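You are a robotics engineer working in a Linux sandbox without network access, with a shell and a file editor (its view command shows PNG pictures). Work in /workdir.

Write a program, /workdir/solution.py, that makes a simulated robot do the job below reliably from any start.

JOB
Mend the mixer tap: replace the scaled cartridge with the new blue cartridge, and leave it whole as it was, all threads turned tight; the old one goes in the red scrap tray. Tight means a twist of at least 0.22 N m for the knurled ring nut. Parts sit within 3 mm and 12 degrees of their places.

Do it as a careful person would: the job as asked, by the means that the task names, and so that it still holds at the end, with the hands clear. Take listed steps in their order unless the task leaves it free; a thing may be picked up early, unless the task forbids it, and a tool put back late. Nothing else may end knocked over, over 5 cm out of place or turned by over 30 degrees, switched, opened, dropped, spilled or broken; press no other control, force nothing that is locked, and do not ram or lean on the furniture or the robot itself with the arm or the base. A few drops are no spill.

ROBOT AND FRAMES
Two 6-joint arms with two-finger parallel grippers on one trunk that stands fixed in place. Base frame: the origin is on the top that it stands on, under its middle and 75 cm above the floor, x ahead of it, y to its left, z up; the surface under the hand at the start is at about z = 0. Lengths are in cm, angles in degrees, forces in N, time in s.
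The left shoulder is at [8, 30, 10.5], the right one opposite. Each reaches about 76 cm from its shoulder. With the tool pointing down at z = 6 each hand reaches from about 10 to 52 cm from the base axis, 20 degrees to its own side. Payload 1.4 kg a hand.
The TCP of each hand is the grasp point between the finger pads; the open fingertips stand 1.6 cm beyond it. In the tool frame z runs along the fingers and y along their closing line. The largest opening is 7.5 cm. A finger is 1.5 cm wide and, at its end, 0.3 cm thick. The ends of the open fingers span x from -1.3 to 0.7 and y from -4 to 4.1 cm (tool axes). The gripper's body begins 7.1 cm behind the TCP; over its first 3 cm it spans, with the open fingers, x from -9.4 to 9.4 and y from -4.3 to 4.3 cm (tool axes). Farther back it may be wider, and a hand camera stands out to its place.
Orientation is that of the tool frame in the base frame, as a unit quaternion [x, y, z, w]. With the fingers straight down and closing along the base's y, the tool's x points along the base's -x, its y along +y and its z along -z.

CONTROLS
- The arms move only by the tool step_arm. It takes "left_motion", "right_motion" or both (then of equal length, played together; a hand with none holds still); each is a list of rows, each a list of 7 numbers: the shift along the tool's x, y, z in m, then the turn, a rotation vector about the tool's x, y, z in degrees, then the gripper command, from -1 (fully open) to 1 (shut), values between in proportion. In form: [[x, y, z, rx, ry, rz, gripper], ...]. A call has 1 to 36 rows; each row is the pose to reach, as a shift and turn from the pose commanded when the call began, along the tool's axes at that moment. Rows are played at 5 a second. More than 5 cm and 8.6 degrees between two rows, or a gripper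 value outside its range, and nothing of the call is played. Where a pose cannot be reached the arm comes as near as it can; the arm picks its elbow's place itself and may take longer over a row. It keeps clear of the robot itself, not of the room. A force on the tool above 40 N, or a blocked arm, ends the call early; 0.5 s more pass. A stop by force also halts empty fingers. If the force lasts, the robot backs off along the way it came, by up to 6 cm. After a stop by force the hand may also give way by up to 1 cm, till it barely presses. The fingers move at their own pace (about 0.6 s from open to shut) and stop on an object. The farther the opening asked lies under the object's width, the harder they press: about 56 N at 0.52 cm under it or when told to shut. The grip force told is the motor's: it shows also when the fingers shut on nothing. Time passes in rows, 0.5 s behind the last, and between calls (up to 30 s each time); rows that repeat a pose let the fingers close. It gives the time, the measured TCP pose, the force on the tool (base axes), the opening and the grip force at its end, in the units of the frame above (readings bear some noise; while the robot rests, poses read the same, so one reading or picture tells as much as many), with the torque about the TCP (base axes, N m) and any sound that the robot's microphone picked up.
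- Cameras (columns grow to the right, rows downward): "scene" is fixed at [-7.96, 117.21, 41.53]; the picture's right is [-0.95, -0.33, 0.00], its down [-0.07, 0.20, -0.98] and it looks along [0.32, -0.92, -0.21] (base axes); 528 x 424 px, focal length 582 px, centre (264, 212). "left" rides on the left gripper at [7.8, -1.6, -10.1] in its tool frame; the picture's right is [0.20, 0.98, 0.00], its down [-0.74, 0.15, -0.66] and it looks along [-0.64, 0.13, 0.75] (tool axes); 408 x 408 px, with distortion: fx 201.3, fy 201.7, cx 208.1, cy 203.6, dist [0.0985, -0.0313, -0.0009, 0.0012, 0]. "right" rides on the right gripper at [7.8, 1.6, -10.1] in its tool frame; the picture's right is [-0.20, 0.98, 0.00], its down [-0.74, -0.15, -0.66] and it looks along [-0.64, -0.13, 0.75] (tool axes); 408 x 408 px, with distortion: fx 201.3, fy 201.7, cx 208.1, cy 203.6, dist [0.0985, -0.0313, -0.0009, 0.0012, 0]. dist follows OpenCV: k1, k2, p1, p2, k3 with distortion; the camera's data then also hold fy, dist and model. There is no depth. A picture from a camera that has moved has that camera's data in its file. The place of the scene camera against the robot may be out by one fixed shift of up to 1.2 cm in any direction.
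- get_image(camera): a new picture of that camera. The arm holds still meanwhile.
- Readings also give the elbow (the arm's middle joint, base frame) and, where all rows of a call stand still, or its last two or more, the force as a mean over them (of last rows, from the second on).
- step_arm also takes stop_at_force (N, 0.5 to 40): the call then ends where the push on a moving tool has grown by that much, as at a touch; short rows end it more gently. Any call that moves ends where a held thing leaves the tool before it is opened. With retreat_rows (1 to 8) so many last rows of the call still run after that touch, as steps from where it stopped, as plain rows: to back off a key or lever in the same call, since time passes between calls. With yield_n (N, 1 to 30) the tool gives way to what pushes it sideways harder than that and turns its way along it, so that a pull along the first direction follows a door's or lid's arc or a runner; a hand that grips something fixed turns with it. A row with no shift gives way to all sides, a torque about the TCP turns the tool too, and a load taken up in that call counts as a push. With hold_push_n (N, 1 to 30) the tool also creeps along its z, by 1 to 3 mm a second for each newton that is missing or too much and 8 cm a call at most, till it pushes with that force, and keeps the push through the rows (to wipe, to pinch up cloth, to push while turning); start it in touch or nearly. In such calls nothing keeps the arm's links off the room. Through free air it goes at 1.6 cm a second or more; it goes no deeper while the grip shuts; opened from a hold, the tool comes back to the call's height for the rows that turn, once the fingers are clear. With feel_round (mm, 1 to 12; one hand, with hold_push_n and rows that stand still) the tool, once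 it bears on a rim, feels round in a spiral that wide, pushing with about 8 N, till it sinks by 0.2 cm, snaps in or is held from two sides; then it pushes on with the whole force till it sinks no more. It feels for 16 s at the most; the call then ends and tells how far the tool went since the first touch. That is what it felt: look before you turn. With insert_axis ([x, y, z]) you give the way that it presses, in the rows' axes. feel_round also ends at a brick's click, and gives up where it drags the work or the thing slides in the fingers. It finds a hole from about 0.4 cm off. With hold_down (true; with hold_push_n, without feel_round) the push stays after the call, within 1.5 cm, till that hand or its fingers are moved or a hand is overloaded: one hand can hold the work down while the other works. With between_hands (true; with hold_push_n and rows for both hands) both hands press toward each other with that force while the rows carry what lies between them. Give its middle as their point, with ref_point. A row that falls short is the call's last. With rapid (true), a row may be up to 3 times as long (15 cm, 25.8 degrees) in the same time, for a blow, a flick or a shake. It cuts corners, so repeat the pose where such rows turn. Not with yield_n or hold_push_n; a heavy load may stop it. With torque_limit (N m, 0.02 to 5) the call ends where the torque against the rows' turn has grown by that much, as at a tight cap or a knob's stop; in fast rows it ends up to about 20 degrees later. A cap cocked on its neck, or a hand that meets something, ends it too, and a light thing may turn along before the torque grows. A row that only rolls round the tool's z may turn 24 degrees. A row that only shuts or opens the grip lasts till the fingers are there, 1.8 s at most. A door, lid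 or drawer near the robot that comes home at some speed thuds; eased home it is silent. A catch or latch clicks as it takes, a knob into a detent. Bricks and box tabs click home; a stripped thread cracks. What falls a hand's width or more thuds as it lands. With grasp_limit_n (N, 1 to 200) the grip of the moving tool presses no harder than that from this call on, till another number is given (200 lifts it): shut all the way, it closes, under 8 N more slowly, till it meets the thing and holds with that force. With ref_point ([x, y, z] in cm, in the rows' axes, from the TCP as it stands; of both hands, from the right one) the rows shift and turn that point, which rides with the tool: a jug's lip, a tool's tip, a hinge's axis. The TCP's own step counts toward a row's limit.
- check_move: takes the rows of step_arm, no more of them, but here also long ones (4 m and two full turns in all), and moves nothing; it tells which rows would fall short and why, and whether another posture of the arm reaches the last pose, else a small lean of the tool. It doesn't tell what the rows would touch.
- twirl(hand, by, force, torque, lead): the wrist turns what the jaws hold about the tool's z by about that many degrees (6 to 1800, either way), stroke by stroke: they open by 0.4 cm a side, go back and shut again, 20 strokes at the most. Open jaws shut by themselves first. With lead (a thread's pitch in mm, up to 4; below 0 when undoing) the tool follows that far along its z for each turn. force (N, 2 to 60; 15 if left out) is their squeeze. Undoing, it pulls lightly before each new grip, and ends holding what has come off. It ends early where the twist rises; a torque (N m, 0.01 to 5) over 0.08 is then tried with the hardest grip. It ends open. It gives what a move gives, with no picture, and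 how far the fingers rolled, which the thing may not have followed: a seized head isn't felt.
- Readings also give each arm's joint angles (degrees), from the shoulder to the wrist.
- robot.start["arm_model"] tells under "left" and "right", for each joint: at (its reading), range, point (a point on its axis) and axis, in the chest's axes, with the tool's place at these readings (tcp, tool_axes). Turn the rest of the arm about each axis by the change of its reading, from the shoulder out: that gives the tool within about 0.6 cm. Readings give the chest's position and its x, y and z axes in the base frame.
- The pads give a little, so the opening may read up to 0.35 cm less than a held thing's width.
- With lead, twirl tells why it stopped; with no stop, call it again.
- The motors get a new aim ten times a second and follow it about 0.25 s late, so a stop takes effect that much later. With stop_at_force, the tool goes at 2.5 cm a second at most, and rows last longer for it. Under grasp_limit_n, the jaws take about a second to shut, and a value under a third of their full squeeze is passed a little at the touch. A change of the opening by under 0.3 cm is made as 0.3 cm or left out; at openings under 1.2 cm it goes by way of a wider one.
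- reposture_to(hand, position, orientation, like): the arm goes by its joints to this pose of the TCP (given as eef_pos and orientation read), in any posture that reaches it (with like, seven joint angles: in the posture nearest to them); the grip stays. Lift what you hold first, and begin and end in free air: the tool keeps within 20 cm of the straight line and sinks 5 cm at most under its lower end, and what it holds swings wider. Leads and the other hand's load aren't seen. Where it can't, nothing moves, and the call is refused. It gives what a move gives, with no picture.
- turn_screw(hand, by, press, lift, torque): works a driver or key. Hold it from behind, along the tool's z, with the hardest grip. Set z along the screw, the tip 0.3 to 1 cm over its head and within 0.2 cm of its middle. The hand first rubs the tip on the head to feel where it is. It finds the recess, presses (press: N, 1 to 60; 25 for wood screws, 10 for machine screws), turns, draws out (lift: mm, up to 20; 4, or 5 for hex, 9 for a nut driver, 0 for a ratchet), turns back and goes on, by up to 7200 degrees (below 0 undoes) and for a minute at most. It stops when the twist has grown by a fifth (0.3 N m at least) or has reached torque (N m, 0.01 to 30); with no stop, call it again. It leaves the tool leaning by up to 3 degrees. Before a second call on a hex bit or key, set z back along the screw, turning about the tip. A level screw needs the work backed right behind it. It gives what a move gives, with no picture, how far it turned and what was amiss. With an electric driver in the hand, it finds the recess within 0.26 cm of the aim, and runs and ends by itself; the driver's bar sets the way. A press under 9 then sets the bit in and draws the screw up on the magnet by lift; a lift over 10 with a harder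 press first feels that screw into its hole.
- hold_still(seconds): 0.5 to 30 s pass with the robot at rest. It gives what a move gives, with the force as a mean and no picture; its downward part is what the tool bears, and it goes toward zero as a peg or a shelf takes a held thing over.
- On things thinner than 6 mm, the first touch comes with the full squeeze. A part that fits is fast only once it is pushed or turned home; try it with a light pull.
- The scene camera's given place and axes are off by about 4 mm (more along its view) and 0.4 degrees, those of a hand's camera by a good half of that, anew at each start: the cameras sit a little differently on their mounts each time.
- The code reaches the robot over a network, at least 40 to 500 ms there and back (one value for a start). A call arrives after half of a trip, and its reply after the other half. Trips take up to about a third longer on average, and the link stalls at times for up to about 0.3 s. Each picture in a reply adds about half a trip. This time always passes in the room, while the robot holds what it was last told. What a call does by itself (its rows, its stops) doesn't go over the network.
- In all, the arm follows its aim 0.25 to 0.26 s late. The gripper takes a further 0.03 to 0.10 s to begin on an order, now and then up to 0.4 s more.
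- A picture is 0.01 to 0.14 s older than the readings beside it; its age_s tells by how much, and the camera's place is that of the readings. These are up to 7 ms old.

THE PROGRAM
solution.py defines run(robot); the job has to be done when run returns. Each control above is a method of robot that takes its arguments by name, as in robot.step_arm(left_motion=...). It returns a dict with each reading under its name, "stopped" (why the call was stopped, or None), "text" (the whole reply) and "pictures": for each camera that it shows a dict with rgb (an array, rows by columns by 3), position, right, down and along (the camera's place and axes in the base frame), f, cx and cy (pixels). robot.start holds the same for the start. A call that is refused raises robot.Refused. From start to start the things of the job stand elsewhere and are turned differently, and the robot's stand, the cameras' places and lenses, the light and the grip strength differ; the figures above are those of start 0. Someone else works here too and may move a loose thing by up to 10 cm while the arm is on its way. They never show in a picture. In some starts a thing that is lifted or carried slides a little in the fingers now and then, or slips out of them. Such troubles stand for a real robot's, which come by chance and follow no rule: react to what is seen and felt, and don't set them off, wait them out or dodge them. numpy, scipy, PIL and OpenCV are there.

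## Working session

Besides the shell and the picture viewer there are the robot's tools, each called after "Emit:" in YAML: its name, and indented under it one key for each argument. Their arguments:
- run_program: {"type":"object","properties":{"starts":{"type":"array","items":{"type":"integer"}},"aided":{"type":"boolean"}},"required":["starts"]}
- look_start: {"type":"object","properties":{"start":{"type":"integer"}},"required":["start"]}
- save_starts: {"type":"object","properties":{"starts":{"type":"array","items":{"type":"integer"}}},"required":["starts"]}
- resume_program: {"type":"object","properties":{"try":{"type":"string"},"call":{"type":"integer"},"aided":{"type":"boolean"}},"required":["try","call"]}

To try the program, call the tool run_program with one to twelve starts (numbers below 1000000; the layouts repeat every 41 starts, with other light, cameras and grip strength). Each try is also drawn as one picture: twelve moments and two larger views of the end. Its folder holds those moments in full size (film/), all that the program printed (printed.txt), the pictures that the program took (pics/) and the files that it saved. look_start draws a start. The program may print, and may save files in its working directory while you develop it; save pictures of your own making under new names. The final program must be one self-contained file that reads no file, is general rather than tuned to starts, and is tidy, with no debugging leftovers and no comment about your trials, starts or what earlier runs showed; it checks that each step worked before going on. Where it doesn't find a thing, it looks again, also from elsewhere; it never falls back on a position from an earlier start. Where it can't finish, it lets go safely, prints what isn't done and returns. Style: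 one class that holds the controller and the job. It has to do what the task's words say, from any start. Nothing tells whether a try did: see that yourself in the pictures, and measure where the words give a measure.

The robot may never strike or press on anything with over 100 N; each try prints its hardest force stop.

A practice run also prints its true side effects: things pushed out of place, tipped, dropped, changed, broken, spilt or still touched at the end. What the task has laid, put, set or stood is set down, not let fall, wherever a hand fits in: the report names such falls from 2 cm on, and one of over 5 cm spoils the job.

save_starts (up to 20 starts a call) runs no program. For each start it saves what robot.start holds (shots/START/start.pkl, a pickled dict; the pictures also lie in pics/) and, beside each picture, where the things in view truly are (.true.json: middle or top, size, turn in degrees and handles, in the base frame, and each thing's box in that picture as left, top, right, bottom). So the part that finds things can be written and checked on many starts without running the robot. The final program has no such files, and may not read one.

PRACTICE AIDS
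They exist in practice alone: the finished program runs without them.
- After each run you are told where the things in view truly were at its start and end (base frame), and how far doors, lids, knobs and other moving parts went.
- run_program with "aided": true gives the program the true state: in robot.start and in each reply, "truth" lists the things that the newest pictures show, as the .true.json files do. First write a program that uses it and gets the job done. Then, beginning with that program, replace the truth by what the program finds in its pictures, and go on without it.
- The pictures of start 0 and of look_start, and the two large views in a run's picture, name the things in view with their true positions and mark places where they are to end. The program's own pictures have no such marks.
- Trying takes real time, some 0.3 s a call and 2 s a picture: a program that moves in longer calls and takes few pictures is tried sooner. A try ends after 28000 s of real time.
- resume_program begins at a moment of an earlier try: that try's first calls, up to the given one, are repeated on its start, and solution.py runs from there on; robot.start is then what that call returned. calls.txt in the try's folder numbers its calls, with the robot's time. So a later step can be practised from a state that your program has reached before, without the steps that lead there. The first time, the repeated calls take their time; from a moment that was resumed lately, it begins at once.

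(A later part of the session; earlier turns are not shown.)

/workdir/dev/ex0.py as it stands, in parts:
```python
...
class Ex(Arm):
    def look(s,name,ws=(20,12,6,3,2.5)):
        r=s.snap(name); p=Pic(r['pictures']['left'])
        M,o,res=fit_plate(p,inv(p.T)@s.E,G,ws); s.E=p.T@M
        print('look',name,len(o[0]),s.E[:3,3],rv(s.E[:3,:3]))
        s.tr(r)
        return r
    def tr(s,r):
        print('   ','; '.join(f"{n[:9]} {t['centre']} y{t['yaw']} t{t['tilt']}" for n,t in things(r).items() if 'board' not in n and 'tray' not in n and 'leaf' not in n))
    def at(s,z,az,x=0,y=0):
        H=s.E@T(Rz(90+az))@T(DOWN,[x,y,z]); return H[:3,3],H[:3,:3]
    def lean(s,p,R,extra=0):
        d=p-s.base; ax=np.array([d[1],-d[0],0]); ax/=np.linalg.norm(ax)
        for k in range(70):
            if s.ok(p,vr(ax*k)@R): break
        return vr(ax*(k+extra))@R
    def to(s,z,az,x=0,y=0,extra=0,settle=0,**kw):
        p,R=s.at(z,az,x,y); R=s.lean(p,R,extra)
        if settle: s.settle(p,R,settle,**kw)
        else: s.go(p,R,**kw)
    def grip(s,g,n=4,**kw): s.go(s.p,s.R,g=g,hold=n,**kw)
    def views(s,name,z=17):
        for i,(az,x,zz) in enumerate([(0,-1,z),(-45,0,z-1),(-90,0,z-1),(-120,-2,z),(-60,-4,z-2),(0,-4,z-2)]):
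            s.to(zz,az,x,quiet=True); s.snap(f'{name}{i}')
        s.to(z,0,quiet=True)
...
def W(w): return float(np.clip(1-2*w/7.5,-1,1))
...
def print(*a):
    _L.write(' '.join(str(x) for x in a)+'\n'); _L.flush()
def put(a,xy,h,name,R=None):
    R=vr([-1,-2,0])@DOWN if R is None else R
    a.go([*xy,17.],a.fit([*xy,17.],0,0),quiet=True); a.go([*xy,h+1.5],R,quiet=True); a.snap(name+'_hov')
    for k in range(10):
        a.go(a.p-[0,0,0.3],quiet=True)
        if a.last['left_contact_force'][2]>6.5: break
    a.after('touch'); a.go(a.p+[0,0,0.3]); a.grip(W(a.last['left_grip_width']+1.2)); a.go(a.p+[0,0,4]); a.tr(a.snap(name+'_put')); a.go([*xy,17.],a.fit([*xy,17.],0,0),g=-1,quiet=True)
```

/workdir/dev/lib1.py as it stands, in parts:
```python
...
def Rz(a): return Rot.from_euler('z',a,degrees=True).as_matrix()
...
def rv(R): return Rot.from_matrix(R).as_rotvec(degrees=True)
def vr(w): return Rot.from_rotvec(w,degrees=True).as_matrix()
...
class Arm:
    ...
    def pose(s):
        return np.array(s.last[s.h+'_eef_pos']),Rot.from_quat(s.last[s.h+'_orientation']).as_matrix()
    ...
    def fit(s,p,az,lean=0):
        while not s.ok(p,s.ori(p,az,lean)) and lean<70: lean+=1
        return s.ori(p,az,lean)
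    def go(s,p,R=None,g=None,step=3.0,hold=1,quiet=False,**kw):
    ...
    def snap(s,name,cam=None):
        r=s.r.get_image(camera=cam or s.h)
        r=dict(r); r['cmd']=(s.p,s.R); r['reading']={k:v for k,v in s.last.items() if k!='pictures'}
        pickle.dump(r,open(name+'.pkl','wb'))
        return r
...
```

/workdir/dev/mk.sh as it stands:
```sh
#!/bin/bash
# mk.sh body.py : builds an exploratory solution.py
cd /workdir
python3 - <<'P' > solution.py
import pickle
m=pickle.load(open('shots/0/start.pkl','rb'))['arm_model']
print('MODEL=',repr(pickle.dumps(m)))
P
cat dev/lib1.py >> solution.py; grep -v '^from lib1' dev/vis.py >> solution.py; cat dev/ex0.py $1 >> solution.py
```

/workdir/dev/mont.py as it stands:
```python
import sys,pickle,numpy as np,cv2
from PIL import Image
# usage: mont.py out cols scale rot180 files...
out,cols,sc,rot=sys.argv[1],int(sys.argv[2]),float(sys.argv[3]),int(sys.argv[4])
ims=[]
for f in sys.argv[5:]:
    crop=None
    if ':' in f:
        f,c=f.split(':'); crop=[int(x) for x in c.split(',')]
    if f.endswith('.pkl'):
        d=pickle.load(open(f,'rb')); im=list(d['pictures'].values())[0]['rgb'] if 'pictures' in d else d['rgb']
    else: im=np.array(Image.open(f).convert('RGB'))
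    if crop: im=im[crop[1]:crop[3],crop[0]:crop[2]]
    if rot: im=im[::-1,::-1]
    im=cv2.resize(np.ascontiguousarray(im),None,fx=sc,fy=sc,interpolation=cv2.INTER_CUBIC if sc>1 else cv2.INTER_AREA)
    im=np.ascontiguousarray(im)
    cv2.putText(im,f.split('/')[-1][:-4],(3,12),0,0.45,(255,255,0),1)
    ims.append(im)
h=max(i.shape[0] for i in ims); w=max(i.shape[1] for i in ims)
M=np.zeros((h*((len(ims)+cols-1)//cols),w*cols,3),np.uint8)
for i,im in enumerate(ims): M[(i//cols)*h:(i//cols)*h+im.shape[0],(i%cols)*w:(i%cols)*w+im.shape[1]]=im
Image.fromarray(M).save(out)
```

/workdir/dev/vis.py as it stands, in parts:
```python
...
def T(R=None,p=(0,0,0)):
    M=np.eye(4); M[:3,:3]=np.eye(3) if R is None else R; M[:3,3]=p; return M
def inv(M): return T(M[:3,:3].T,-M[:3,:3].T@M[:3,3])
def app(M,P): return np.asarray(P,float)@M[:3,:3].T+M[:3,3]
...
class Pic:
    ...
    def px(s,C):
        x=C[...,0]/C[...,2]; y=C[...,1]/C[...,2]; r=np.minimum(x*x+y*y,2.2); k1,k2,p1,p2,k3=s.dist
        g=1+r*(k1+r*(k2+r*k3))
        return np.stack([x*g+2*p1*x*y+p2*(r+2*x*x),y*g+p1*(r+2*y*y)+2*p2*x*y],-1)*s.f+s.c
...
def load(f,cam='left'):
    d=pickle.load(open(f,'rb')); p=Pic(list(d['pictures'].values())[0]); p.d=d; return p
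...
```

```bash
cd /workdir; R=$(ls -d runs/* | tail -1); echo $R; sed 's/; blue cart[^;]*//; s/; red colla[^;]*//; s/; mixer lev[^;]*//; s/; dome cove[^;]*//' $R/log.txt | cut -c1-700; tail -3 $R/calls.txt
```

```text
runs/006_start0
settled [32.3  15.28 13.96] [-0.08  0.01  0.03] [0.1 0.2 0.1]
look n0 103 [32.95 14.78  0.03] [ -0.01  -2.4  -66.28]
    mixer tap [30.5, 15.0, 4.9] y-64.0 t0; knurled r [32.0, 15.8, 9.5] y-64.0 t0; scaled ca [31.8, 15.7, 10.1] y-64.0 t0
go 197.2 [32.52 15.24 14.06] err [-0.28  0.1  -0.06] [0.1 0.6 0.1] F [0.4, 0.0, -0.6] T [0.05, -0.01, 0.03] w 5.48 0.2 []
settled [32.6  15.01 10.52] [ 0.01  0.08 -0.03] [0.1 0.2 0.1]
look n1 88 [32.87 14.97 -0.03] [  0.08  -2.4  -65.87]
    mixer tap [30.5, 15.0, 4.9] y-64.0 t0; knurled r [32.0, 15.8, 9.5] y-64.0 t0; scaled ca [31.8, 15.7, 10.1] y-64.0 t0
settled [32.52 15.19 10.46] [-0.09  0.02 -0.02] [ 0.1  0.2 -0.2]
twirl 269.4 [32.84 15.14 10.48] err [-1.03 -0.18  0.41] [-2.8  1.  44.9] F [1.4, -1.2, 0.4] T [0.0, 0.01, 0.03] w 5.77 0.1 ['fingers rolled: -280.0', 'strokes: 6']
    mixer tap [30.5, 15.0, 4.9] y-64.0 t0; knurled r [32.0, 15.8, 9.6] y-158.0 t0; scaled ca [31.8, 15.7, 10.1] y-64.0 t0
twirl 338.2 [31.81 14.96 10.89] err [0.1  0.12 0.27] [-0.1  0.4  9.2] F [-0.2, -0.9, 0.4] T [0.06, 0.04, -0.03] w 5.99 0.1 ['fingers rolled: -182.0', 'strokes: 6']
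    mixer tap [30.5, 15.0, 4.9] y-64.0 t0; knurled r [32.0, 15.8, 9.7] y15.0 t0; scaled ca [31.8, 15.7, 10.1] y-64.0 t0
twirl 422.8 [31.91 15.08 11.16] err [0.06 0.18 0.27] [ 0.8 -0.  -7.5] F [-2.1, 0.3, -2.2] T [-0.01, -0.01, 0.04] w 7.51 0.1 ['fingers rolled: -176.0', 'strokes: 5']
    mixer tap [30.5, 15.0, 4.9] y-64.0 t0; knurled r [32.0, 15.8, 9.7] y-180.0 t0; scaled ca [31.8, 15.7, 10.1] y-64.0 t0
158 338.5 s get_image
159 422.8 s twirl
160 423.1 s get_image
```

```bash
cd /workdir; R=runs/006_start0; python3 dev/mont.py dev/a.png 4 1.8 1 $R/{n1,tw0,tw1,tw2}.pkl:90,60,330,260; python3 - <<'E'
import pickle
for k in range(3):
    d=pickle.load(open(f'runs/006_start0/tw{k}.pkl','rb')); r=d['reading']
    print(r['left_joint angles'],r["left joints allow a turn about the tool's z of"] if "left joints allow a turn about the tool's z of" in r else '', r['stopped'])
E
```

```text
[21.3, 1.7, 0.0, 106.8, 67.9, 89.1, 90.8]  None
[21.2, 0.4, 0.0, 107.5, 68.6, 89.4, 100.0]  None
[21.0, 2.0, 0.0, 105.1, 69.9, 89.7, 92.2]  None
```

View /workdir/dev/a.png

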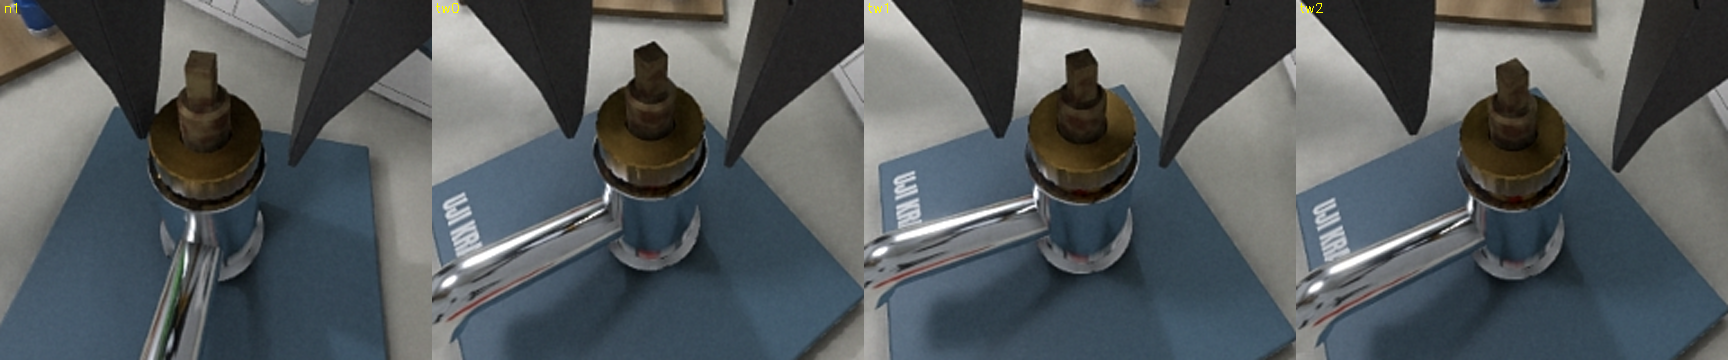

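```bash
cd /workdir; cat > dev/e3.py <<'E'
def run(robot):
    a=Ex(robot); b=Ex(robot,'right')
    p=np.array([24.,0,16])
    a.go(p,a.fit(p,-30,10))
    for w in [7.5,6,4.5,3,1.5,0]:
        a.grip(W(w),n=5); a.snap(f'fin{int(w*10):02d}')
    a.grip(W(4))
    a.go(p,a.fit(p,-30,10))
    q=np.array([24.,-17,16])
    for k,(dq,az,ln) in enumerate([([0,6,2],80,35),([-3,8,2],60,35),([5,8,2],100,35)]):
        b.go(q+dq,b.fit(q+dq,az,ln)); b.snap(f'ext{k}')
    a.go(p,a.fit(p,30,10)); b.snap('ext3')
    a.go(p,a.fit(p,-90,10)); b.snap('ext4')
    for w in [7.5,4.5,1.5]:
        b.go(q,b.fit(q,0,10),g=W(w),hold=5); b.snap(f'rfin{int(w*10):02d}')
E
sed -i 's/p=np.array(\[24.,0,16\])/p=np.array([22.,2,18])/' dev/e3.py; sed -i 's/    a.go(p,a.fit(p,-30,10))\n    for/XX/' dev/e3.py; python3 - <<'E'
s=open('/workdir/dev/e3.py').read()
s=s.replace("    p=np.array([22.,2,18])\n","    p=np.array([22.,2,18]); a.go([39,30,21],a.fit([39,30,21],0,15)); a.go([24,6,22],a.fit([24,6,22],-30,12))\n")
open('/workdir/dev/e3.py','w').write(s)
E
dev/mk.sh dev/e3.py
```

```text
(no output)
```

Emit:
run_program:
  starts: [0]
  aided: true

```text
start 0: the program ran to its end; ended at 46 s after 33 calls; force stops 0; side effects: none; picture: runs/007_start0/film.png
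truly, at the start (base frame, cm): mixer tap middle [30.4, 15.0, 4.9], turned -64.0 degrees; blue cartridge middle [36.5, 39.3, 4.5], turned -102.0 degrees; red collar ring middle [32.0, 15.8, 11.2], turned -64.0 degrees; dome cover middle [32.0, 15.8, 9.6], turned -64.0 degrees; mixer lever middle [29.5, 14.6, 13.2], turned -64.0 degrees; red scrap tray top [30.2, -8.5, 0.4], turned -78.0 degrees; mixer tap leaflet middle [56.8, 15.6, 13.3], turned -91.0 degrees; spare parts board middle [31.1, 46.5, 0.6], turned -102.0 degrees; red scrap tray middle [30.2, -8.5, 1.1], turned -78.0 degrees
truly, at the end (base frame, cm): mixer tap middle [30.4, 15.0, 4.9], turned -64.0 degrees; blue cartridge middle [36.5, 39.3, 4.5], turned -102.0 degrees; red collar ring middle [32.0, 15.8, 11.2], turned -64.0 degrees; dome cover middle [32.0, 15.8, 9.6], turned -64.0 degrees; mixer lever middle [29.5, 14.6, 13.2], turned -64.0 degrees; red scrap tray top [30.2, -8.5, 0.4], turned -78.0 degrees; red scrap tray middle [30.2, -8.5, 1.1], turned -78.0 degrees; mixer tap leaflet middle [56.8, 15.6, 13.3], turned -91.0 degrees
```

```bash
cd /workdir; R=$(ls -d runs/* | tail -1); echo $R; python3 dev/mont.py dev/a.png 4 1.1 1 $R/fin{75,45,00}.pkl $R/ext{0,1,2,3,4}.pkl
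```

```text
runs/007_start0
```

View /workdir/dev/a.png

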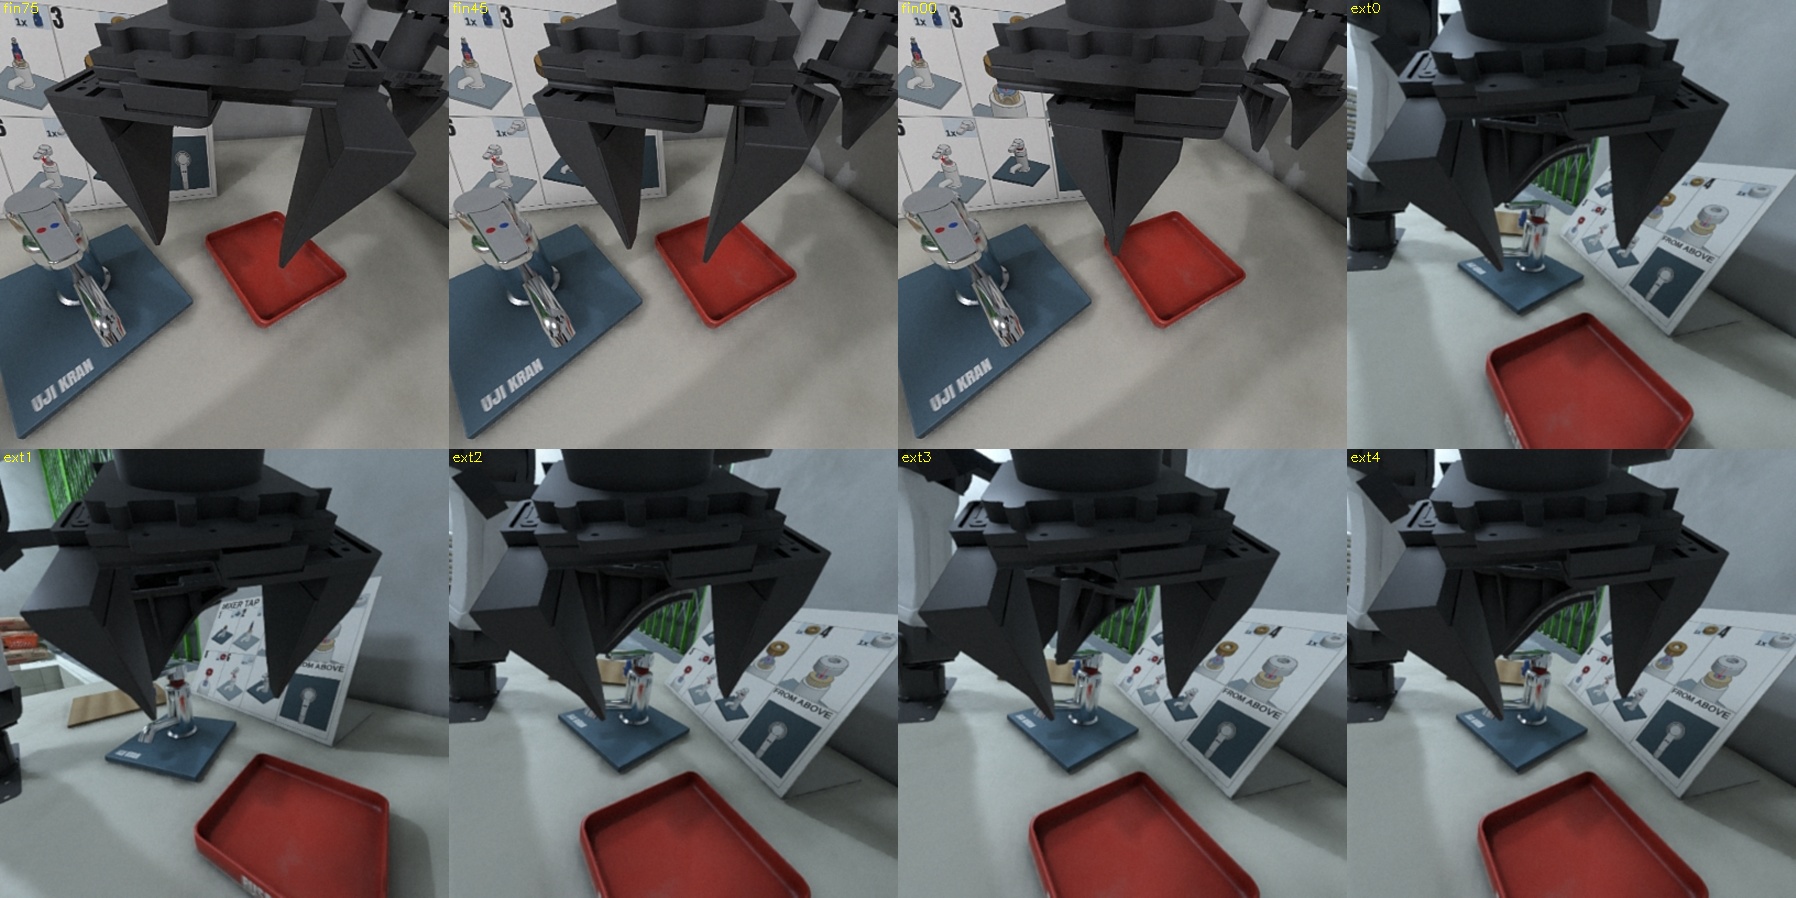

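```bash
cd /workdir; cat > dev/zoom.py <<'E'
import sys,pickle,numpy as np,cv2
# zoom.py out cols scale files:x0,y0,x1,y1  (unrotated, with a pixel grid)
out,cols,sc=sys.argv[1],int(sys.argv[2]),int(sys.argv[3]); ims=[]
for f in sys.argv[4:]:
    f,c=f.split(':'); c=[int(x) for x in c.split(',')]
    d=pickle.load(open(f,'rb')); im=(d['pictures'].get('left') or list(d['pictures'].values())[0])['rgb']
    im=(255*(im/255.)**0.6).astype(np.uint8)
    im=cv2.resize(im[c[1]:c[3],c[0]:c[2]],None,fx=sc,fy=sc,interpolation=cv2.INTER_CUBIC)
    st=10 if sc>5 else 20
    for x in range(-(-c[0]//st)*st,c[2],st):
        cv2.putText(im,str(x),(int((x-c[0]+.5)*sc)-10,10),0,0.35,(255,255,0),1)
        for y in range(-(-c[1]//st)*st,c[3],st): cv2.circle(im,(int((x-c[0]+.5)*sc),int((y-c[1]+.5)*sc)),1,(0,255,0),-1)
    for y in range(-(-c[1]//st)*st,c[3],st): cv2.putText(im,str(y),(0,int((y-c[1]+.5)*sc)+4),0,0.35,(255,255,0),1)
    ims.append(im)
h=max(i.shape[0] for i in ims); w=max(i.shape[1] for i in ims)
M=np.zeros((h*((len(ims)+cols-1)//cols),w*cols,3),np.uint8)
for i,im in enumerate(ims): M[(i//cols)*h:(i//cols)*h+im.shape[0],(i%cols)*w:(i%cols)*w+im.shape[1]]=im
cv2.imwrite(out,M[...,::-1])
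E
R=runs/007_start0; python3 dev/zoom.py dev/a.png 2 4 $R/fin75.pkl:120,150,340,290 $R/fin15.pkl:120,150,340,290
```

```text
(no output)
```

View /workdir/dev/a.png

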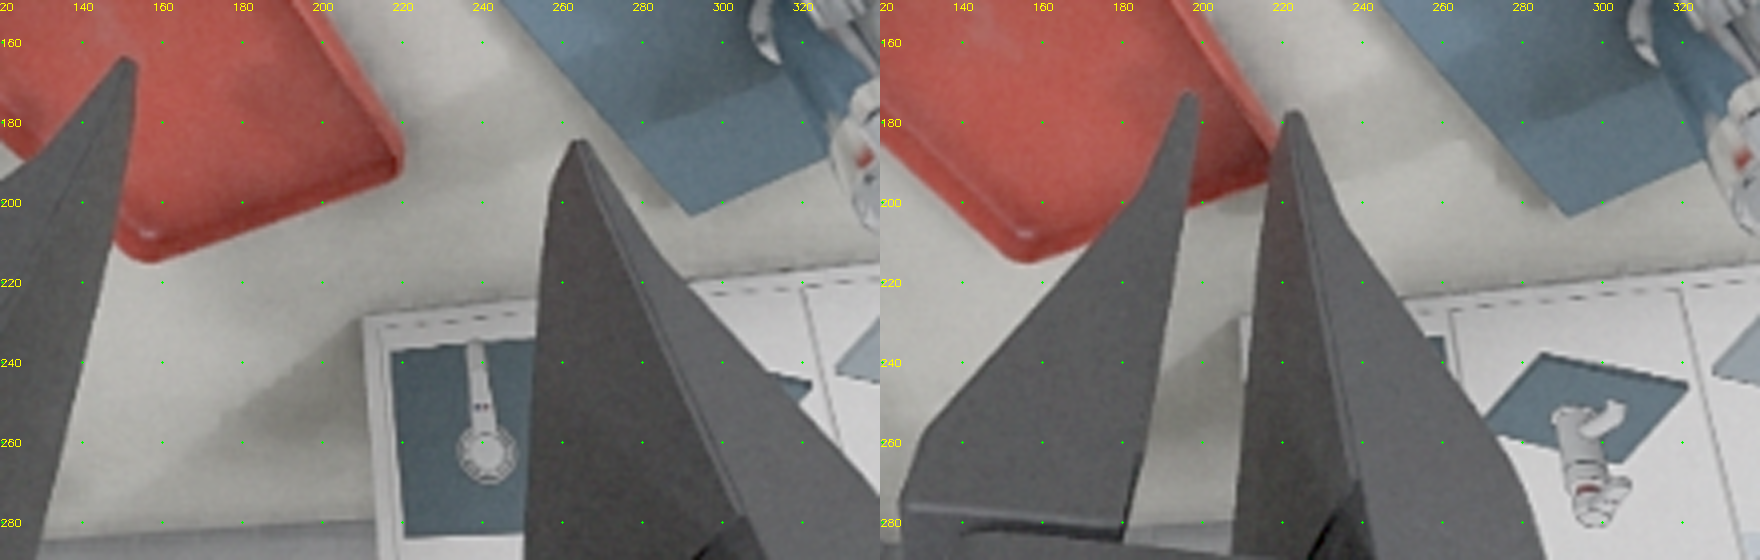

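```bash
cd /workdir; cat > dev/tri.py <<'E'
import sys; sys.path.insert(0,'dev')
from vis import *
np.set_printoptions(suppress=True,precision=3,linewidth=200)
p=load('runs/007_start0/fin75.pkl'); rd=p.d['reading']; H=T(Rot.from_quat(rd['left_orientation']).as_matrix(),rd['left_eef_pos'])
C=inv(H)@p.T; print(C); w1=rd['left_grip_width']; w2=load('runs/007_start0/fin15.pkl').d['reading']['left_grip_width']; print(w1,w2)
for n,s,a,b in [('Atip',-1,(151.5,163.8),(196.5,172.3)),('Ain',-1,(154,166),(199,174.5)),('Akink',-1,(130,189),(183,199)),('Btip',1,(264.5,184.3),(223,177)),('Bfar',1,(257.5,196),(217.5,190)),('Bkink',1,(285,215),(235.5,206)),('Bline',1,(306,279),(239,269))]:
    f=lambda x:np.r_[p.px(app(inv(C),x+[0,s*w1/2,0]))-a,p.px(app(inv(C),x+[0,s*w2/2,0]))-b]
    r=least_squares(f,np.zeros(3)); print(n,r.x,r.fun.round(1))
for s in range(6):
    d=pickle.load(open(f'shots/{s}/start.pkl','rb')); q=Pic(d['pictures']['left']); H=T(Rot.from_quat(d['left_orientation']).as_matrix(),d['left_eef_pos']); Cc=inv(H)@q.T
    print(s,Cc[:3,3],rv(Cc[:3,:3]@C[:3,:3].T),q.f,q.c,q.dist,q.rgb.shape)
E
python3 dev/tri.py
```

```text
[[ 0.201 -0.738 -0.644  7.72 ]
 [ 0.979  0.153  0.131 -1.71 ]
 [ 0.002 -0.657  0.754 -9.994]
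 [ 0.     0.     0.     1.   ]]
7.51 1.52
Atip [ 0.279 -0.248  1.782] [-0.   0.2  0.  -0.2]
Ain [ 0.23  -0.062  1.647] [-0.   0.2  0.  -0.2]
Akink [ 0.009 -0.885 -0.837] [-0.1  0.8  0.1 -0.8]
Btip [0.344 0.066 1.641] [ 0.  -0.1 -0.   0.1]
Bfar [-0.707 -0.069  1.537] [-0.   0.3  0.  -0.3]
Bkink [ 0.48   0.596 -1.411] [ 0.1 -0.6 -0.1  0.6]
Bline [ 0.408  0.349 -5.346] [ 0.1 -0.5 -0.1  0.5]
0 [ 7.711 -1.723 -9.978] [ 0.018  0.097 -0.097] [201.3 201.7] [208.1 203.6] [ 0.099 -0.031 -0.001  0.001  0.   ] (408, 408, 3)
1 [ 7.721 -1.733 -9.988] [-0.08  0.02 -0.17] [201.3 201.7] [208.1 203.6] [ 0.099 -0.031 -0.001  0.001  0.   ] (408, 408, 3)
2 [ 7.73  -1.673 -9.987] [-0.003 -0.069 -0.033] [201.3 201.7] [208.1 203.6] [ 0.099 -0.031 -0.001  0.001  0.   ] (408, 408, 3)
3 [  7.754  -1.738 -10.005] [-0.178  0.095 -0.139] [201.3 201.7] [208.1 203.6] [ 0.099 -0.031 -0.001  0.001  0.   ] (408, 408, 3)
4 [  7.734  -1.718 -10.   ] [-0.014  0.063 -0.236] [201.3 201.7] [208.1 203.6] [ 0.099 -0.031 -0.001  0.001  0.   ] (408, 408, 3)
5 [ 7.733 -1.678 -9.993] [-0.057  0.072 -0.059] [201.3 201.7] [208.1 203.6] [ 0.099 -0.031 -0.001  0.001  0.   ] (408, 408, 3)
```

View /workdir/dev/m_left_0.png

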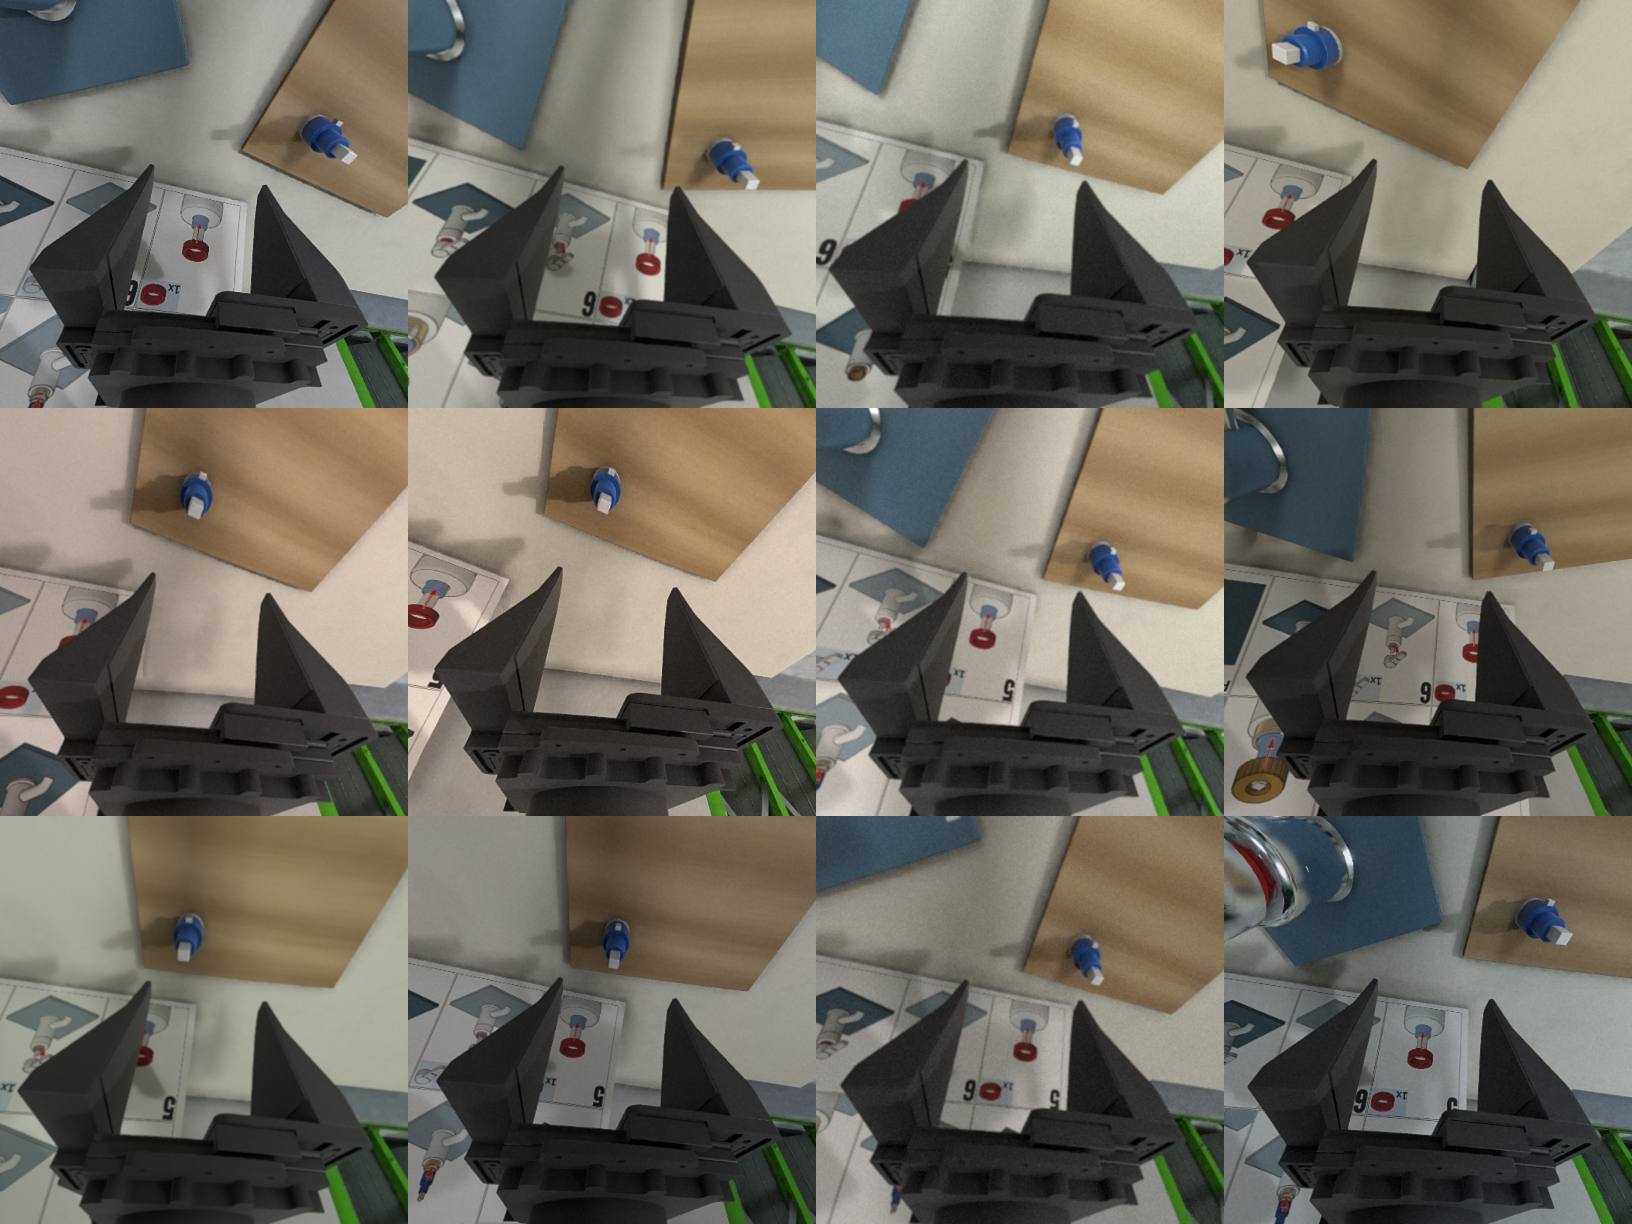

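```bash
cd /workdir; cat > dev/e4.py <<'E'
def run(robot):
    a=Ex(robot)
    a.E=T(vr([0.14,-2.5,-66.05]),[32.84,14.97,-0.03])
    a.to(14,0,settle=1); a.look('n0'); a.grip(W(5.5))
    z=10.7
    for k in range(14):
        a.to(z,-50,x=-0.2,settle=1); a.look(f's{k}a',(6,3,2.5)); a.to(z,-50,x=-0.2,settle=2)
        a.grip(1,grasp_limit_n=30,quiet=True)
        p,R=a.at(z+0.04,45,x=-0.2); a.go(p,R)
        z0=a.pose()[0][2]
        a.go(a.p+[0,0,0.5]); z1=a.pose()[0][2]; a.tr(a.snap(f's{k}b'))
        if z1-z0>0.3: break
        a.go(a.p-[0,0,0.5],quiet=True)
        a.grip(W(5.5),quiet=True); z+=0.04
    a.to(12,45,x=-0.2); a.snap('nut_up0')
    a.to(15.6,45,x=-0.2); a.tr(a.snap('nut_up1'))
    a.to(17,0,x=-0.2); a.tr(a.snap('nut_up2'))
    put(a,[23,37.5],2.8,'nut')
    a.to(18,0,-1); a.views('nonut')
    a.to(15,0,settle=1); a.look('o0'); a.grip(W(3.5))
    a.to(12.0,0,x=-0.2,settle=2); a.look('o1'); a.to(12.0,0,x=-0.2,settle=2)
    a.grip(1,grasp_limit_n=200); a.look('old_g')
    for k in range(8): a.go(a.p+[0,0,0.5],a.lean(a.p+[0,0,0.5],a.R))
    a.tr(a.snap('old_up'))
    a.to(18,0); a.tr(a.snap('old_up2'))
    put(a,[42,27],5.3,'old')
    a.to(18,0,-1); a.views('empty',14)
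    for i,(az,z,x) in enumerate([(0,12,-1),(-50,12,-1),(-100,12,-1),(40,12,-1),(0,9.5,-2),(-60,9.5,-2),(0,12,2)]):
        p=np.array([37.3,37,z])+Rz(az)@[x,0,0]
        if i==0: a.go([37,37,17],a.fit([37,37,17],0),quiet=True)
        a.go(p,a.fit(p,az),quiet=True); a.snap(f'blue{i}')
E
dev/mk.sh dev/e4.py
```

```text
(no output)
```

Emit:
resume_program:
  try: "006_start0"
  call: 160
  aided: true

```text
start 0: the program ran to its end; ended at 783 s after 236 calls; force stops 0; side effects: none; picture: runs/008_start0/film.png
truly, at the start (base frame, cm): mixer tap middle [30.4, 15.0, 4.9], turned -64.0 degrees; blue cartridge middle [36.5, 39.3, 4.5], turned -102.0 degrees; red collar ring middle [32.0, 15.8, 11.2], turned -64.0 degrees; dome cover middle [32.0, 15.8, 9.6], turned -64.0 degrees; mixer lever middle [29.5, 14.6, 13.2], turned -64.0 degrees; red scrap tray top [30.2, -8.5, 0.4], turned -78.0 degrees; mixer tap leaflet middle [56.8, 15.6, 13.3], turned -91.0 degrees; spare parts board middle [31.1, 46.5, 0.6], turned -102.0 degrees; red scrap tray middle [30.2, -8.5, 1.1], turned -78.0 degrees
truly, at the end (base frame, cm): mixer tap middle [30.5, 15.0, 4.9], turned -64.0 degrees; blue cartridge middle [36.8, 37.1, 4.5], turned -90.0 degrees; red collar ring middle [33.4, 46.0, 1.6], turned -89.0 degrees; knurled ring nut middle [23.4, 36.5, 1.6], turned -73.0 degrees; dome cover middle [24.5, 43.9, 2.2], turned -88.0 degrees; mixer lever middle [25.9, 51.4, 2.3], turned -90.0 degrees; scaled cartridge middle [41.4, 27.1, 3.4], turned -88.0 degrees; red scrap tray top [30.2, -8.5, 0.4], turned -78.0 degrees; spare parts board middle [31.1, 46.5, 0.6], turned -102.0 degrees; red scrap tray middle [30.2, -8.5, 1.1], turned -78.0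 degrees; mixer tap leaflet middle [56.8, 15.6, 13.3], turned -91.0 degrees
```

```bash
cd /workdir; R=$(ls -d runs/* | tail -1); echo $R; grep -v '^settled\|^look' $R/log.txt | sed 's/mixer tap[^;]*;//; s/ blue cart[^;]*//; s/; red colla[^;]*//; s/; mixer lev[^;]*//; s/; dome cove[^;]*//' | cut -c1-170; tail -1 $R/calls.txt
```

```text
runs/008_start0
    ; knurled r [32.0, 15.8, 9.7] y-180.0 t0; scaled ca [31.8, 15.7, 10.1] y-64.0 t0
go 429.7 [32.27 15.28 13.94] err [0.14 0.03 0.05] [-0.2 -0.4  0.2] F [-6.0, 1.5, -2.6] T [0.02, -0.08, 0.05] w 5.51 0.0 []
    ; knurled r [32.0, 15.8, 9.7] y-180.0 t0; scaled ca [31.8, 15.7, 10.1] y-64.0 t0
go 443.8 [32.05 14.5  10.6 ] err [-0.18  0.43  0.13] [ 1.1 -0.1 -1.1] F [-1.2, 1.4, 6.1] T [0.04, -0.03, -0.12] w 3.85 26.8 []
go 445.1 [32.05 14.5  11.1 ] err [-0.15  0.4  -0.26] [ 1.2  0.1 -0.9] F [-6.8, 4.1, -9.8] T [-0.3, -0.45, -0.09] w 3.85 27.6 []
    ; knurled r [32.0, 15.8, 9.8] y-86.0 t0; scaled ca [31.8, 15.7, 10.1] y-64.0 t0
    ; knurled r [32.0, 15.8, 9.8] y-86.0 t0; scaled ca [31.8, 15.7, 10.1] y-64.0 t0
go 463.8 [32.08 14.5  10.7 ] err [-0.23  0.44  0.17] [ 0.9 -0.1 -1.5] F [2.3, 3.8, 10.0] T [-0.2, -0.28, -0.09] w 3.85 27.1 []
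go 465.0 [32.08 14.5  11.2 ] err [-0.17  0.43 -0.26] [ 1.2  0.  -1.3] F [-7.7, 4.8, -9.1] T [-0.27, -0.5, -0.09] w 3.85 27.9 []
    ; knurled r [32.0, 15.8, 9.8] y9.0 t0; scaled ca [31.8, 15.7, 10.1] y-64.0 t0
    ; knurled r [32.0, 15.8, 9.8] y9.0 t0; scaled ca [31.8, 15.7, 10.1] y-64.0 t0
go 483.7 [31.99 14.26 10.7 ] err [-0.14  0.59  0.13] [ 1.5  0.1 -1.2] F [3.4, 1.5, 7.1] T [0.06, -0.03, -0.07] w 3.89 26.9 []
go 484.9 [31.99 14.26 11.2 ] err [-0.11  0.59 -0.27] [ 1.5  0.1 -1. ] F [-4.1, 4.0, -8.9] T [-0.2, -0.31, -0.05] w 3.89 26.1 []
    ; knurled r [32.0, 15.8, 9.8] y102.0 t0; scaled ca [31.8, 15.7, 10.1] y-64.0 t0
    ; knurled r [32.0, 15.8, 9.8] y102.0 t0; scaled ca [31.8, 15.7, 10.1] y-64.0 t0
go 503.7 [31.95 14.18 10.8 ] err [-0.08  0.68  0.12] [ 1.9 -0.3 -1.7] F [2.0, 2.4, 8.7] T [-0.13, -0.15, -0.1] w 3.85 26.1 []
go 505.0 [31.95 14.18 11.3 ] err [-0.08  0.64 -0.29] [ 1.9 -0.1 -1.3] F [-6.5, 5.6, -8.0] T [-0.32, -0.44, -0.07] w 3.85 25.9 []
    ; knurled r [32.0, 15.8, 9.9] y-166.0 t0; scaled ca [31.8, 15.7, 10.1] y-64.0 t0
    ; knurled r [32.0, 15.8, 9.9] y-166.0 t0; scaled ca [31.8, 15.7, 10.1] y-64.0 t0
go 523.8 [32.02 14.37 10.83] err [-0.2   0.4   0.11] [ 1.1  0.1 -1.5] F [3.3, 0.4, 5.0] T [-0.08, -0.15, -0.07] w 3.92 26.7 []
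go 525.0 [32.02 14.37 11.33] err [-0.16  0.43 -0.3 ] [ 1.1  0.1 -1.2] F [-5.4, 2.6, -10.4] T [-0.06, -0.29, -0.08] w 3.92 26.6 []
    ; knurled r [32.0, 15.8, 9.9] y-72.0 t0; scaled ca [31.8, 15.7, 10.1] y-64.0 t0
    ; knurled r [32.0, 15.8, 9.9] y-72.0 t0; scaled ca [31.8, 15.7, 10.1] y-64.0 t0
go 544.3 [31.92 14.17 10.85] err [-0.08  0.67  0.13] [ 1.6 -0.4 -0.7] F [3.0, 1.9, 8.3] T [0.07, 0.03, -0.04] w 3.89 27.7 []
go 545.6 [31.92 14.17 11.35] err [-0.02  0.65 -0.13] [ 1.7 -0.2 -0.4] F [-4.6, 4.8, -3.0] T [0.02, -0.07, -0.02] w 3.89 27.4 []
    ; knurled r [32.0, 15.7, 10.1] y22.0 t0; scaled ca [31.8, 15.7, 10.1] y-64.0 t0
    ; knurled r [32.0, 15.8, 9.9] y2.0 t0; scaled ca [31.8, 15.7, 10.1] y-64.0 t0
go 564.1 [32.07 14.48 10.89] err [-0.19  0.49  0.2 ] [ 0.7 -0.1 -1.1] F [3.6, 3.9, 6.9] T [-0.12, 0.04, -0.06] w 3.85 27.6 []
go 565.3 [32.07 14.48 11.39] err [-0.14  0.52 -0.08] [ 1.  -0.1 -0.5] F [-3.2, 4.9, -3.8] T [-0.08, -0.02, -0.07] w 3.85 26.8 []
    ; knurled r [32.0, 15.7, 10.1] y95.0 t1; scaled ca [31.8, 15.7, 10.1] y-64.0 t0
    ; knurled r [32.0, 15.8, 9.9] y93.0 t0; scaled ca [31.8, 15.7, 10.1] y-64.0 t0
go 583.9 [31.94 14.25 10.95] err [-0.1   0.6   0.15] [ 1.2  0.  -1.1] F [2.4, 2.7, 7.9] T [-0.01, 0.13, -0.1] w 3.85 26.7 []
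go 585.1 [31.94 14.25 11.45] err [-0.05  0.61 -0.13] [ 1.4  0.2 -0.6] F [-3.1, 5.0, -2.7] T [-0.07, -0.03, -0.02] w 3.85 27.2 []
    ; knurled r [32.0, 15.7, 10.1] y-172.0 t0; scaled ca [31.8, 15.7, 10.1] y-64.0 t0
    ; knurled r [32.0, 15.8, 9.9] y-174.0 t0; scaled ca [31.8, 15.7, 10.1] y-64.0 t0
go 603.7 [31.94 14.21 10.98] err [-0.03  0.8   0.17] [ 2.1 -0.2 -1.2] F [2.6, 2.9, 8.9] T [-0.05, -0.01, -0.08] w 3.85 26.6 []
go 604.9 [31.94 14.21 11.48] err [ 0.    0.78 -0.13] [ 2.1 -0.1 -0.5] F [-3.9, 4.5, -3.1] T [-0.01, -0.07, -0.01] w 3.85 26.3 []
    ; knurled r [32.0, 15.7, 10.1] y-83.0 t3; scaled ca [31.8, 15.7, 10.1] y-64.0 t0
    ; knurled r [32.0, 15.8, 9.9] y-86.0 t0; scaled ca [31.8, 15.7, 10.1] y-64.0 t0
go 623.5 [31.96 14.28 11.01] err [-0.12  0.56  0.16] [ 1.5  0.1 -1.1] F [3.8, 1.2, 7.6] T [-0.01, 0.17, -0.14] w 3.85 26.9 []
go 624.7 [31.96 14.28 11.51] err [-0.09  0.56 -0.12] [ 1.5  0.1 -0.7] F [-0.8, 1.9, -2.7] T [-0.05, -0.06, -0.05] w 3.85 26.9 []
    ; knurled r [32.0, 15.7, 10.1] y8.0 t1; scaled ca [31.8, 15.7, 10.1] y-64.0 t0
    ; knurled r [32.0, 15.8, 9.9] y-11.0 t0; scaled ca [31.8, 15.7, 10.1] y-64.0 t0
go 643.3 [31.95 14.2  11.07] err [-0.23  0.38  0.02] [ 0.9 -0.1 -3.5] F [0.4, 1.5, 1.7] T [-0.01, -0.14, -0.42] w 3.92 32.8 []
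go 644.5 [31.95 14.2  11.57] err [-0.13  0.39 -0.18] [ 0.9  0.4 -1.1] F [-1.1, 0.6, -3.5] T [0.03, -0.02, -0.05] w 3.92 31.1 []
    ; knurled r [32.0, 15.8, 10.1] y-8.0 t0; scaled ca [31.8, 15.7, 10.1] y-64.0 t0
go 646.2 [31.89 14.2  11.92] err [-0.06  0.3  -0.26] [ 0.6  0.2 -0.7] F [0.1, 1.3, -4.0] T [-0.02, -0.05, -0.04] w 3.92 31.1 []
go 648.1 [31.68 14.21 15.52] err [ 0.18  0.16 -0.15] [ 0.4 -0.4 -0.6] F [-0.8, 0.9, -3.0] T [0.0, -0.05, -0.07] w 3.92 31.4 []
    ; knurled r [32.1, 15.6, 14.1] y-8.0 t1; scaled ca [31.9, 15.7, 10.1] y-64.0 t1
go 650.8 [31.48 14.32 16.91] err [ 0.26  0.06 -0.01] [-0.  -0.4  0.6] F [-4.8, 2.4, -3.4] T [0.01, -0.05, 0.02] w 3.92 31.5 []
    ; knurled r [32.2, 15.4, 15.8] y-52.0 t0; scaled ca [31.9, 15.7, 10.1] y-64.0 t1
touch 664.1 [23.  37.5  2.5] err [-0.02  0.07  0.33] [0.2 0.3 0.1] F [1.3, -0.9, 15.5] T [0.09, 0.01, 0.02] w 3.92 31.4 []
go 665.3 [23.  37.5  2.8] err [0.   0.09 0.1 ] [0.2 0.3 0.1] F [-3.1, -2.2, 2.5] T [0.04, -0.05, 0.06] w 3.92 31.2 []
go 667.3 [23.  37.5  2.8] err [ 0.   -0.21  0.12] [-1.   0.1  0.2] F [-1.7, -4.3, 3.8] T [0.13, -0.03, 0.02] w 5.11 0.2 []
go 668.7 [23.  37.5  6.8] err [ 0.17  0.   -0.27] [-0.6 -0.4 -0. ] F [0.2, -1.0, -2.5] T [-0.03, -0.04, 0.02] w 5.11 0.0 []
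    ; knurled r [23.4, 36.5, 1.6] y-73.0 t32; scaled ca [31.9, 15.7, 10.1] y-64.0 t1
go 673.9 [30.69 14.   17.86] err [ 0.19 -0.16  0.08] [-0.8 -0.1 -1. ] F [-4.6, 2.8, -3.6] T [-0.07, 0.01, -0.05] w 7.51 0.1 []
    ; knurled r [23.4, 36.5, 1.6] y-73.0 t32; scaled ca [31.9, 15.7, 10.1] y-64.0 t1
go 697.2 [31.81 14.27 14.7 ] err [0.1  0.23 0.06] [ 0.2 -0.2  0.1] F [1.7, -0.5, 0.6] T [0.08, 0.01, 0.01] w 3.51 0.1 []
    ; knurled r [23.4, 36.5, 1.6] y-73.0 t32; scaled ca [31.9, 15.7, 10.1] y-64.0 t1
go 707.1 [32.28 15.07 11.95] err [-0.04  0.13 -0.02] [ 0.1  0.6 -0.2] F [-1.8, 0.2, -0.2] T [-0.01, 0.0, 0.01] w 1.55 56.8 []
    ; knurled r [23.4, 36.5, 1.6] y-73.0 t32; scaled ca [31.9, 15.7, 10.1] y-64.0 t1
go 708.8 [32.28 15.07 12.45] err [-0.05  0.17 -0.32] [ 0.4  0.6 -0.3] F [-7.7, 3.5, -11.8] T [-0.11, -0.05, 0.01] w 1.59 55.9 []
go 710.0 [32.28 15.07 12.95] err [-0.04  0.18 -0.48] [ 0.5  0.6 -0.3] F [-5.5, 2.6, -15.4] T [-0.09, -0.07, 0.02] w 1.59 55.6 []
go 711.4 [32.28 15.07 13.45] err [-0.04  0.19 -0.46] [ 0.6  0.6 -0.3] F [-7.9, 2.0, -16.6] T [-0.09, -0.1, -0.01] w 1.59 55.9 []
go 712.7 [32.28 15.07 13.95] err [ 0.    0.18 -0.48] [ 0.6  0.6 -0.4] F [-7.1, 0.8, -15.9] T [-0.14, -0.08, 0.03] w 1.59 56.1 []
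go 713.9 [32.28 15.07 14.45] err [-0.03  0.16 -0.41] [ 0.6  0.4 -0.4] F [-4.4, -0.2, -12.2] T [-0.07, -0.03, 0.01] w 1.59 55.9 []
go 715.2 [32.28 15.07 14.95] err [-0.02  0.19 -0.26] [ 0.5  0.4 -0.4] F [-5.6, 0.3, -11.6] T [-0.09, -0.02, 0.0] w 1.59 56.1 []
go 716.4 [32.28 15.07 15.45] err [ 0.15  0.13 -0.13] [ 0.3 -0.1 -0.3] F [-0.2, -1.1, -1.9] T [0.03, -0.06, 0.0] w 1.59 56.6 []
go 717.6 [32.28 15.07 15.95] err [ 0.15  0.1  -0.11] [ 0.2 -0.2 -0.3] F [-2.6, 0.4, -3.6] T [0.01, -0.03, -0.02] w 1.59 56.1 []
    ; knurled r [23.4, 36.5, 1.6] y-73.0 t32; scaled ca [32.1, 15.6, 14.0] y-65.0 t1
go 719.4 [32.18 15.31 18.01] err [0.16 0.14 0.07] [ 0.  -0.7  0.1] F [-5.1, 1.2, -3.2] T [0.04, -0.04, 0.04] w 1.59 56.6 []
    ; knurled r [23.4, 36.5, 1.6] y-73.0 t32; scaled ca [32.0, 15.9, 16.3] y-64.0 t1
touch 733.0 [42.  27.   4.7] err [-0.07  0.14  0.33] [0.2 0.1 0. ] F [6.1, 0.6, 8.1] T [0.12, 0.03, 0.03] w 1.59 56.1 []
go 734.2 [42. 27.  5.] err [-0.08  0.09  0.08] [ 0.2  0.1 -0.1] F [-3.0, -1.1, 0.1] T [0.06, -0.04, 0.04] w 1.59 56.3 []
go 736.2 [42. 27.  5.] err [-0.08  0.13  0.11] [0.2 0.1 0. ] F [3.7, -0.9, 1.7] T [0.07, 0.02, 0.02] w 2.81 0.1 []
go 737.6 [42. 27.  9.] err [ 0.22  0.14 -0.19] [ 0.2 -0.3  0.1] F [0.0, -0.6, -2.3] T [0.03, -0.05, 0.06] w 2.81 0.1 []
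    ; knurled r [23.4, 36.5, 1.6] y-73.0 t32; scaled ca [41.4, 27.1, 3.4] y-88.0 t0
go 742.0 [31.27 14.9  17.98] err [0.16 0.12 0.06] [-0.1  0.2 -1.1] F [5.1, -3.2, 3.5] T [-0.03, 0.01, -0.03] w 7.47 0.1 []
396 783.2 s get_image
```

```bash
cd /workdir; R=runs/008_start0; python3 dev/mont.py dev/a.png 4 3.2 1 $R/nonut{2,5}.pkl:140,70,280,210 $R/empty{0,2}.pkl:140,60,280,200 $R/empty4.pkl:140,90,280,230 $R/old_up.pkl:140,90,280,230 $R/nut_up1.pkl:140,90,280,230 $R/nut_up0.pkl:140,90,280,230 $R/blue{0,1,4,5}.pkl:140,70,280,210
```

```text
(no output)
```

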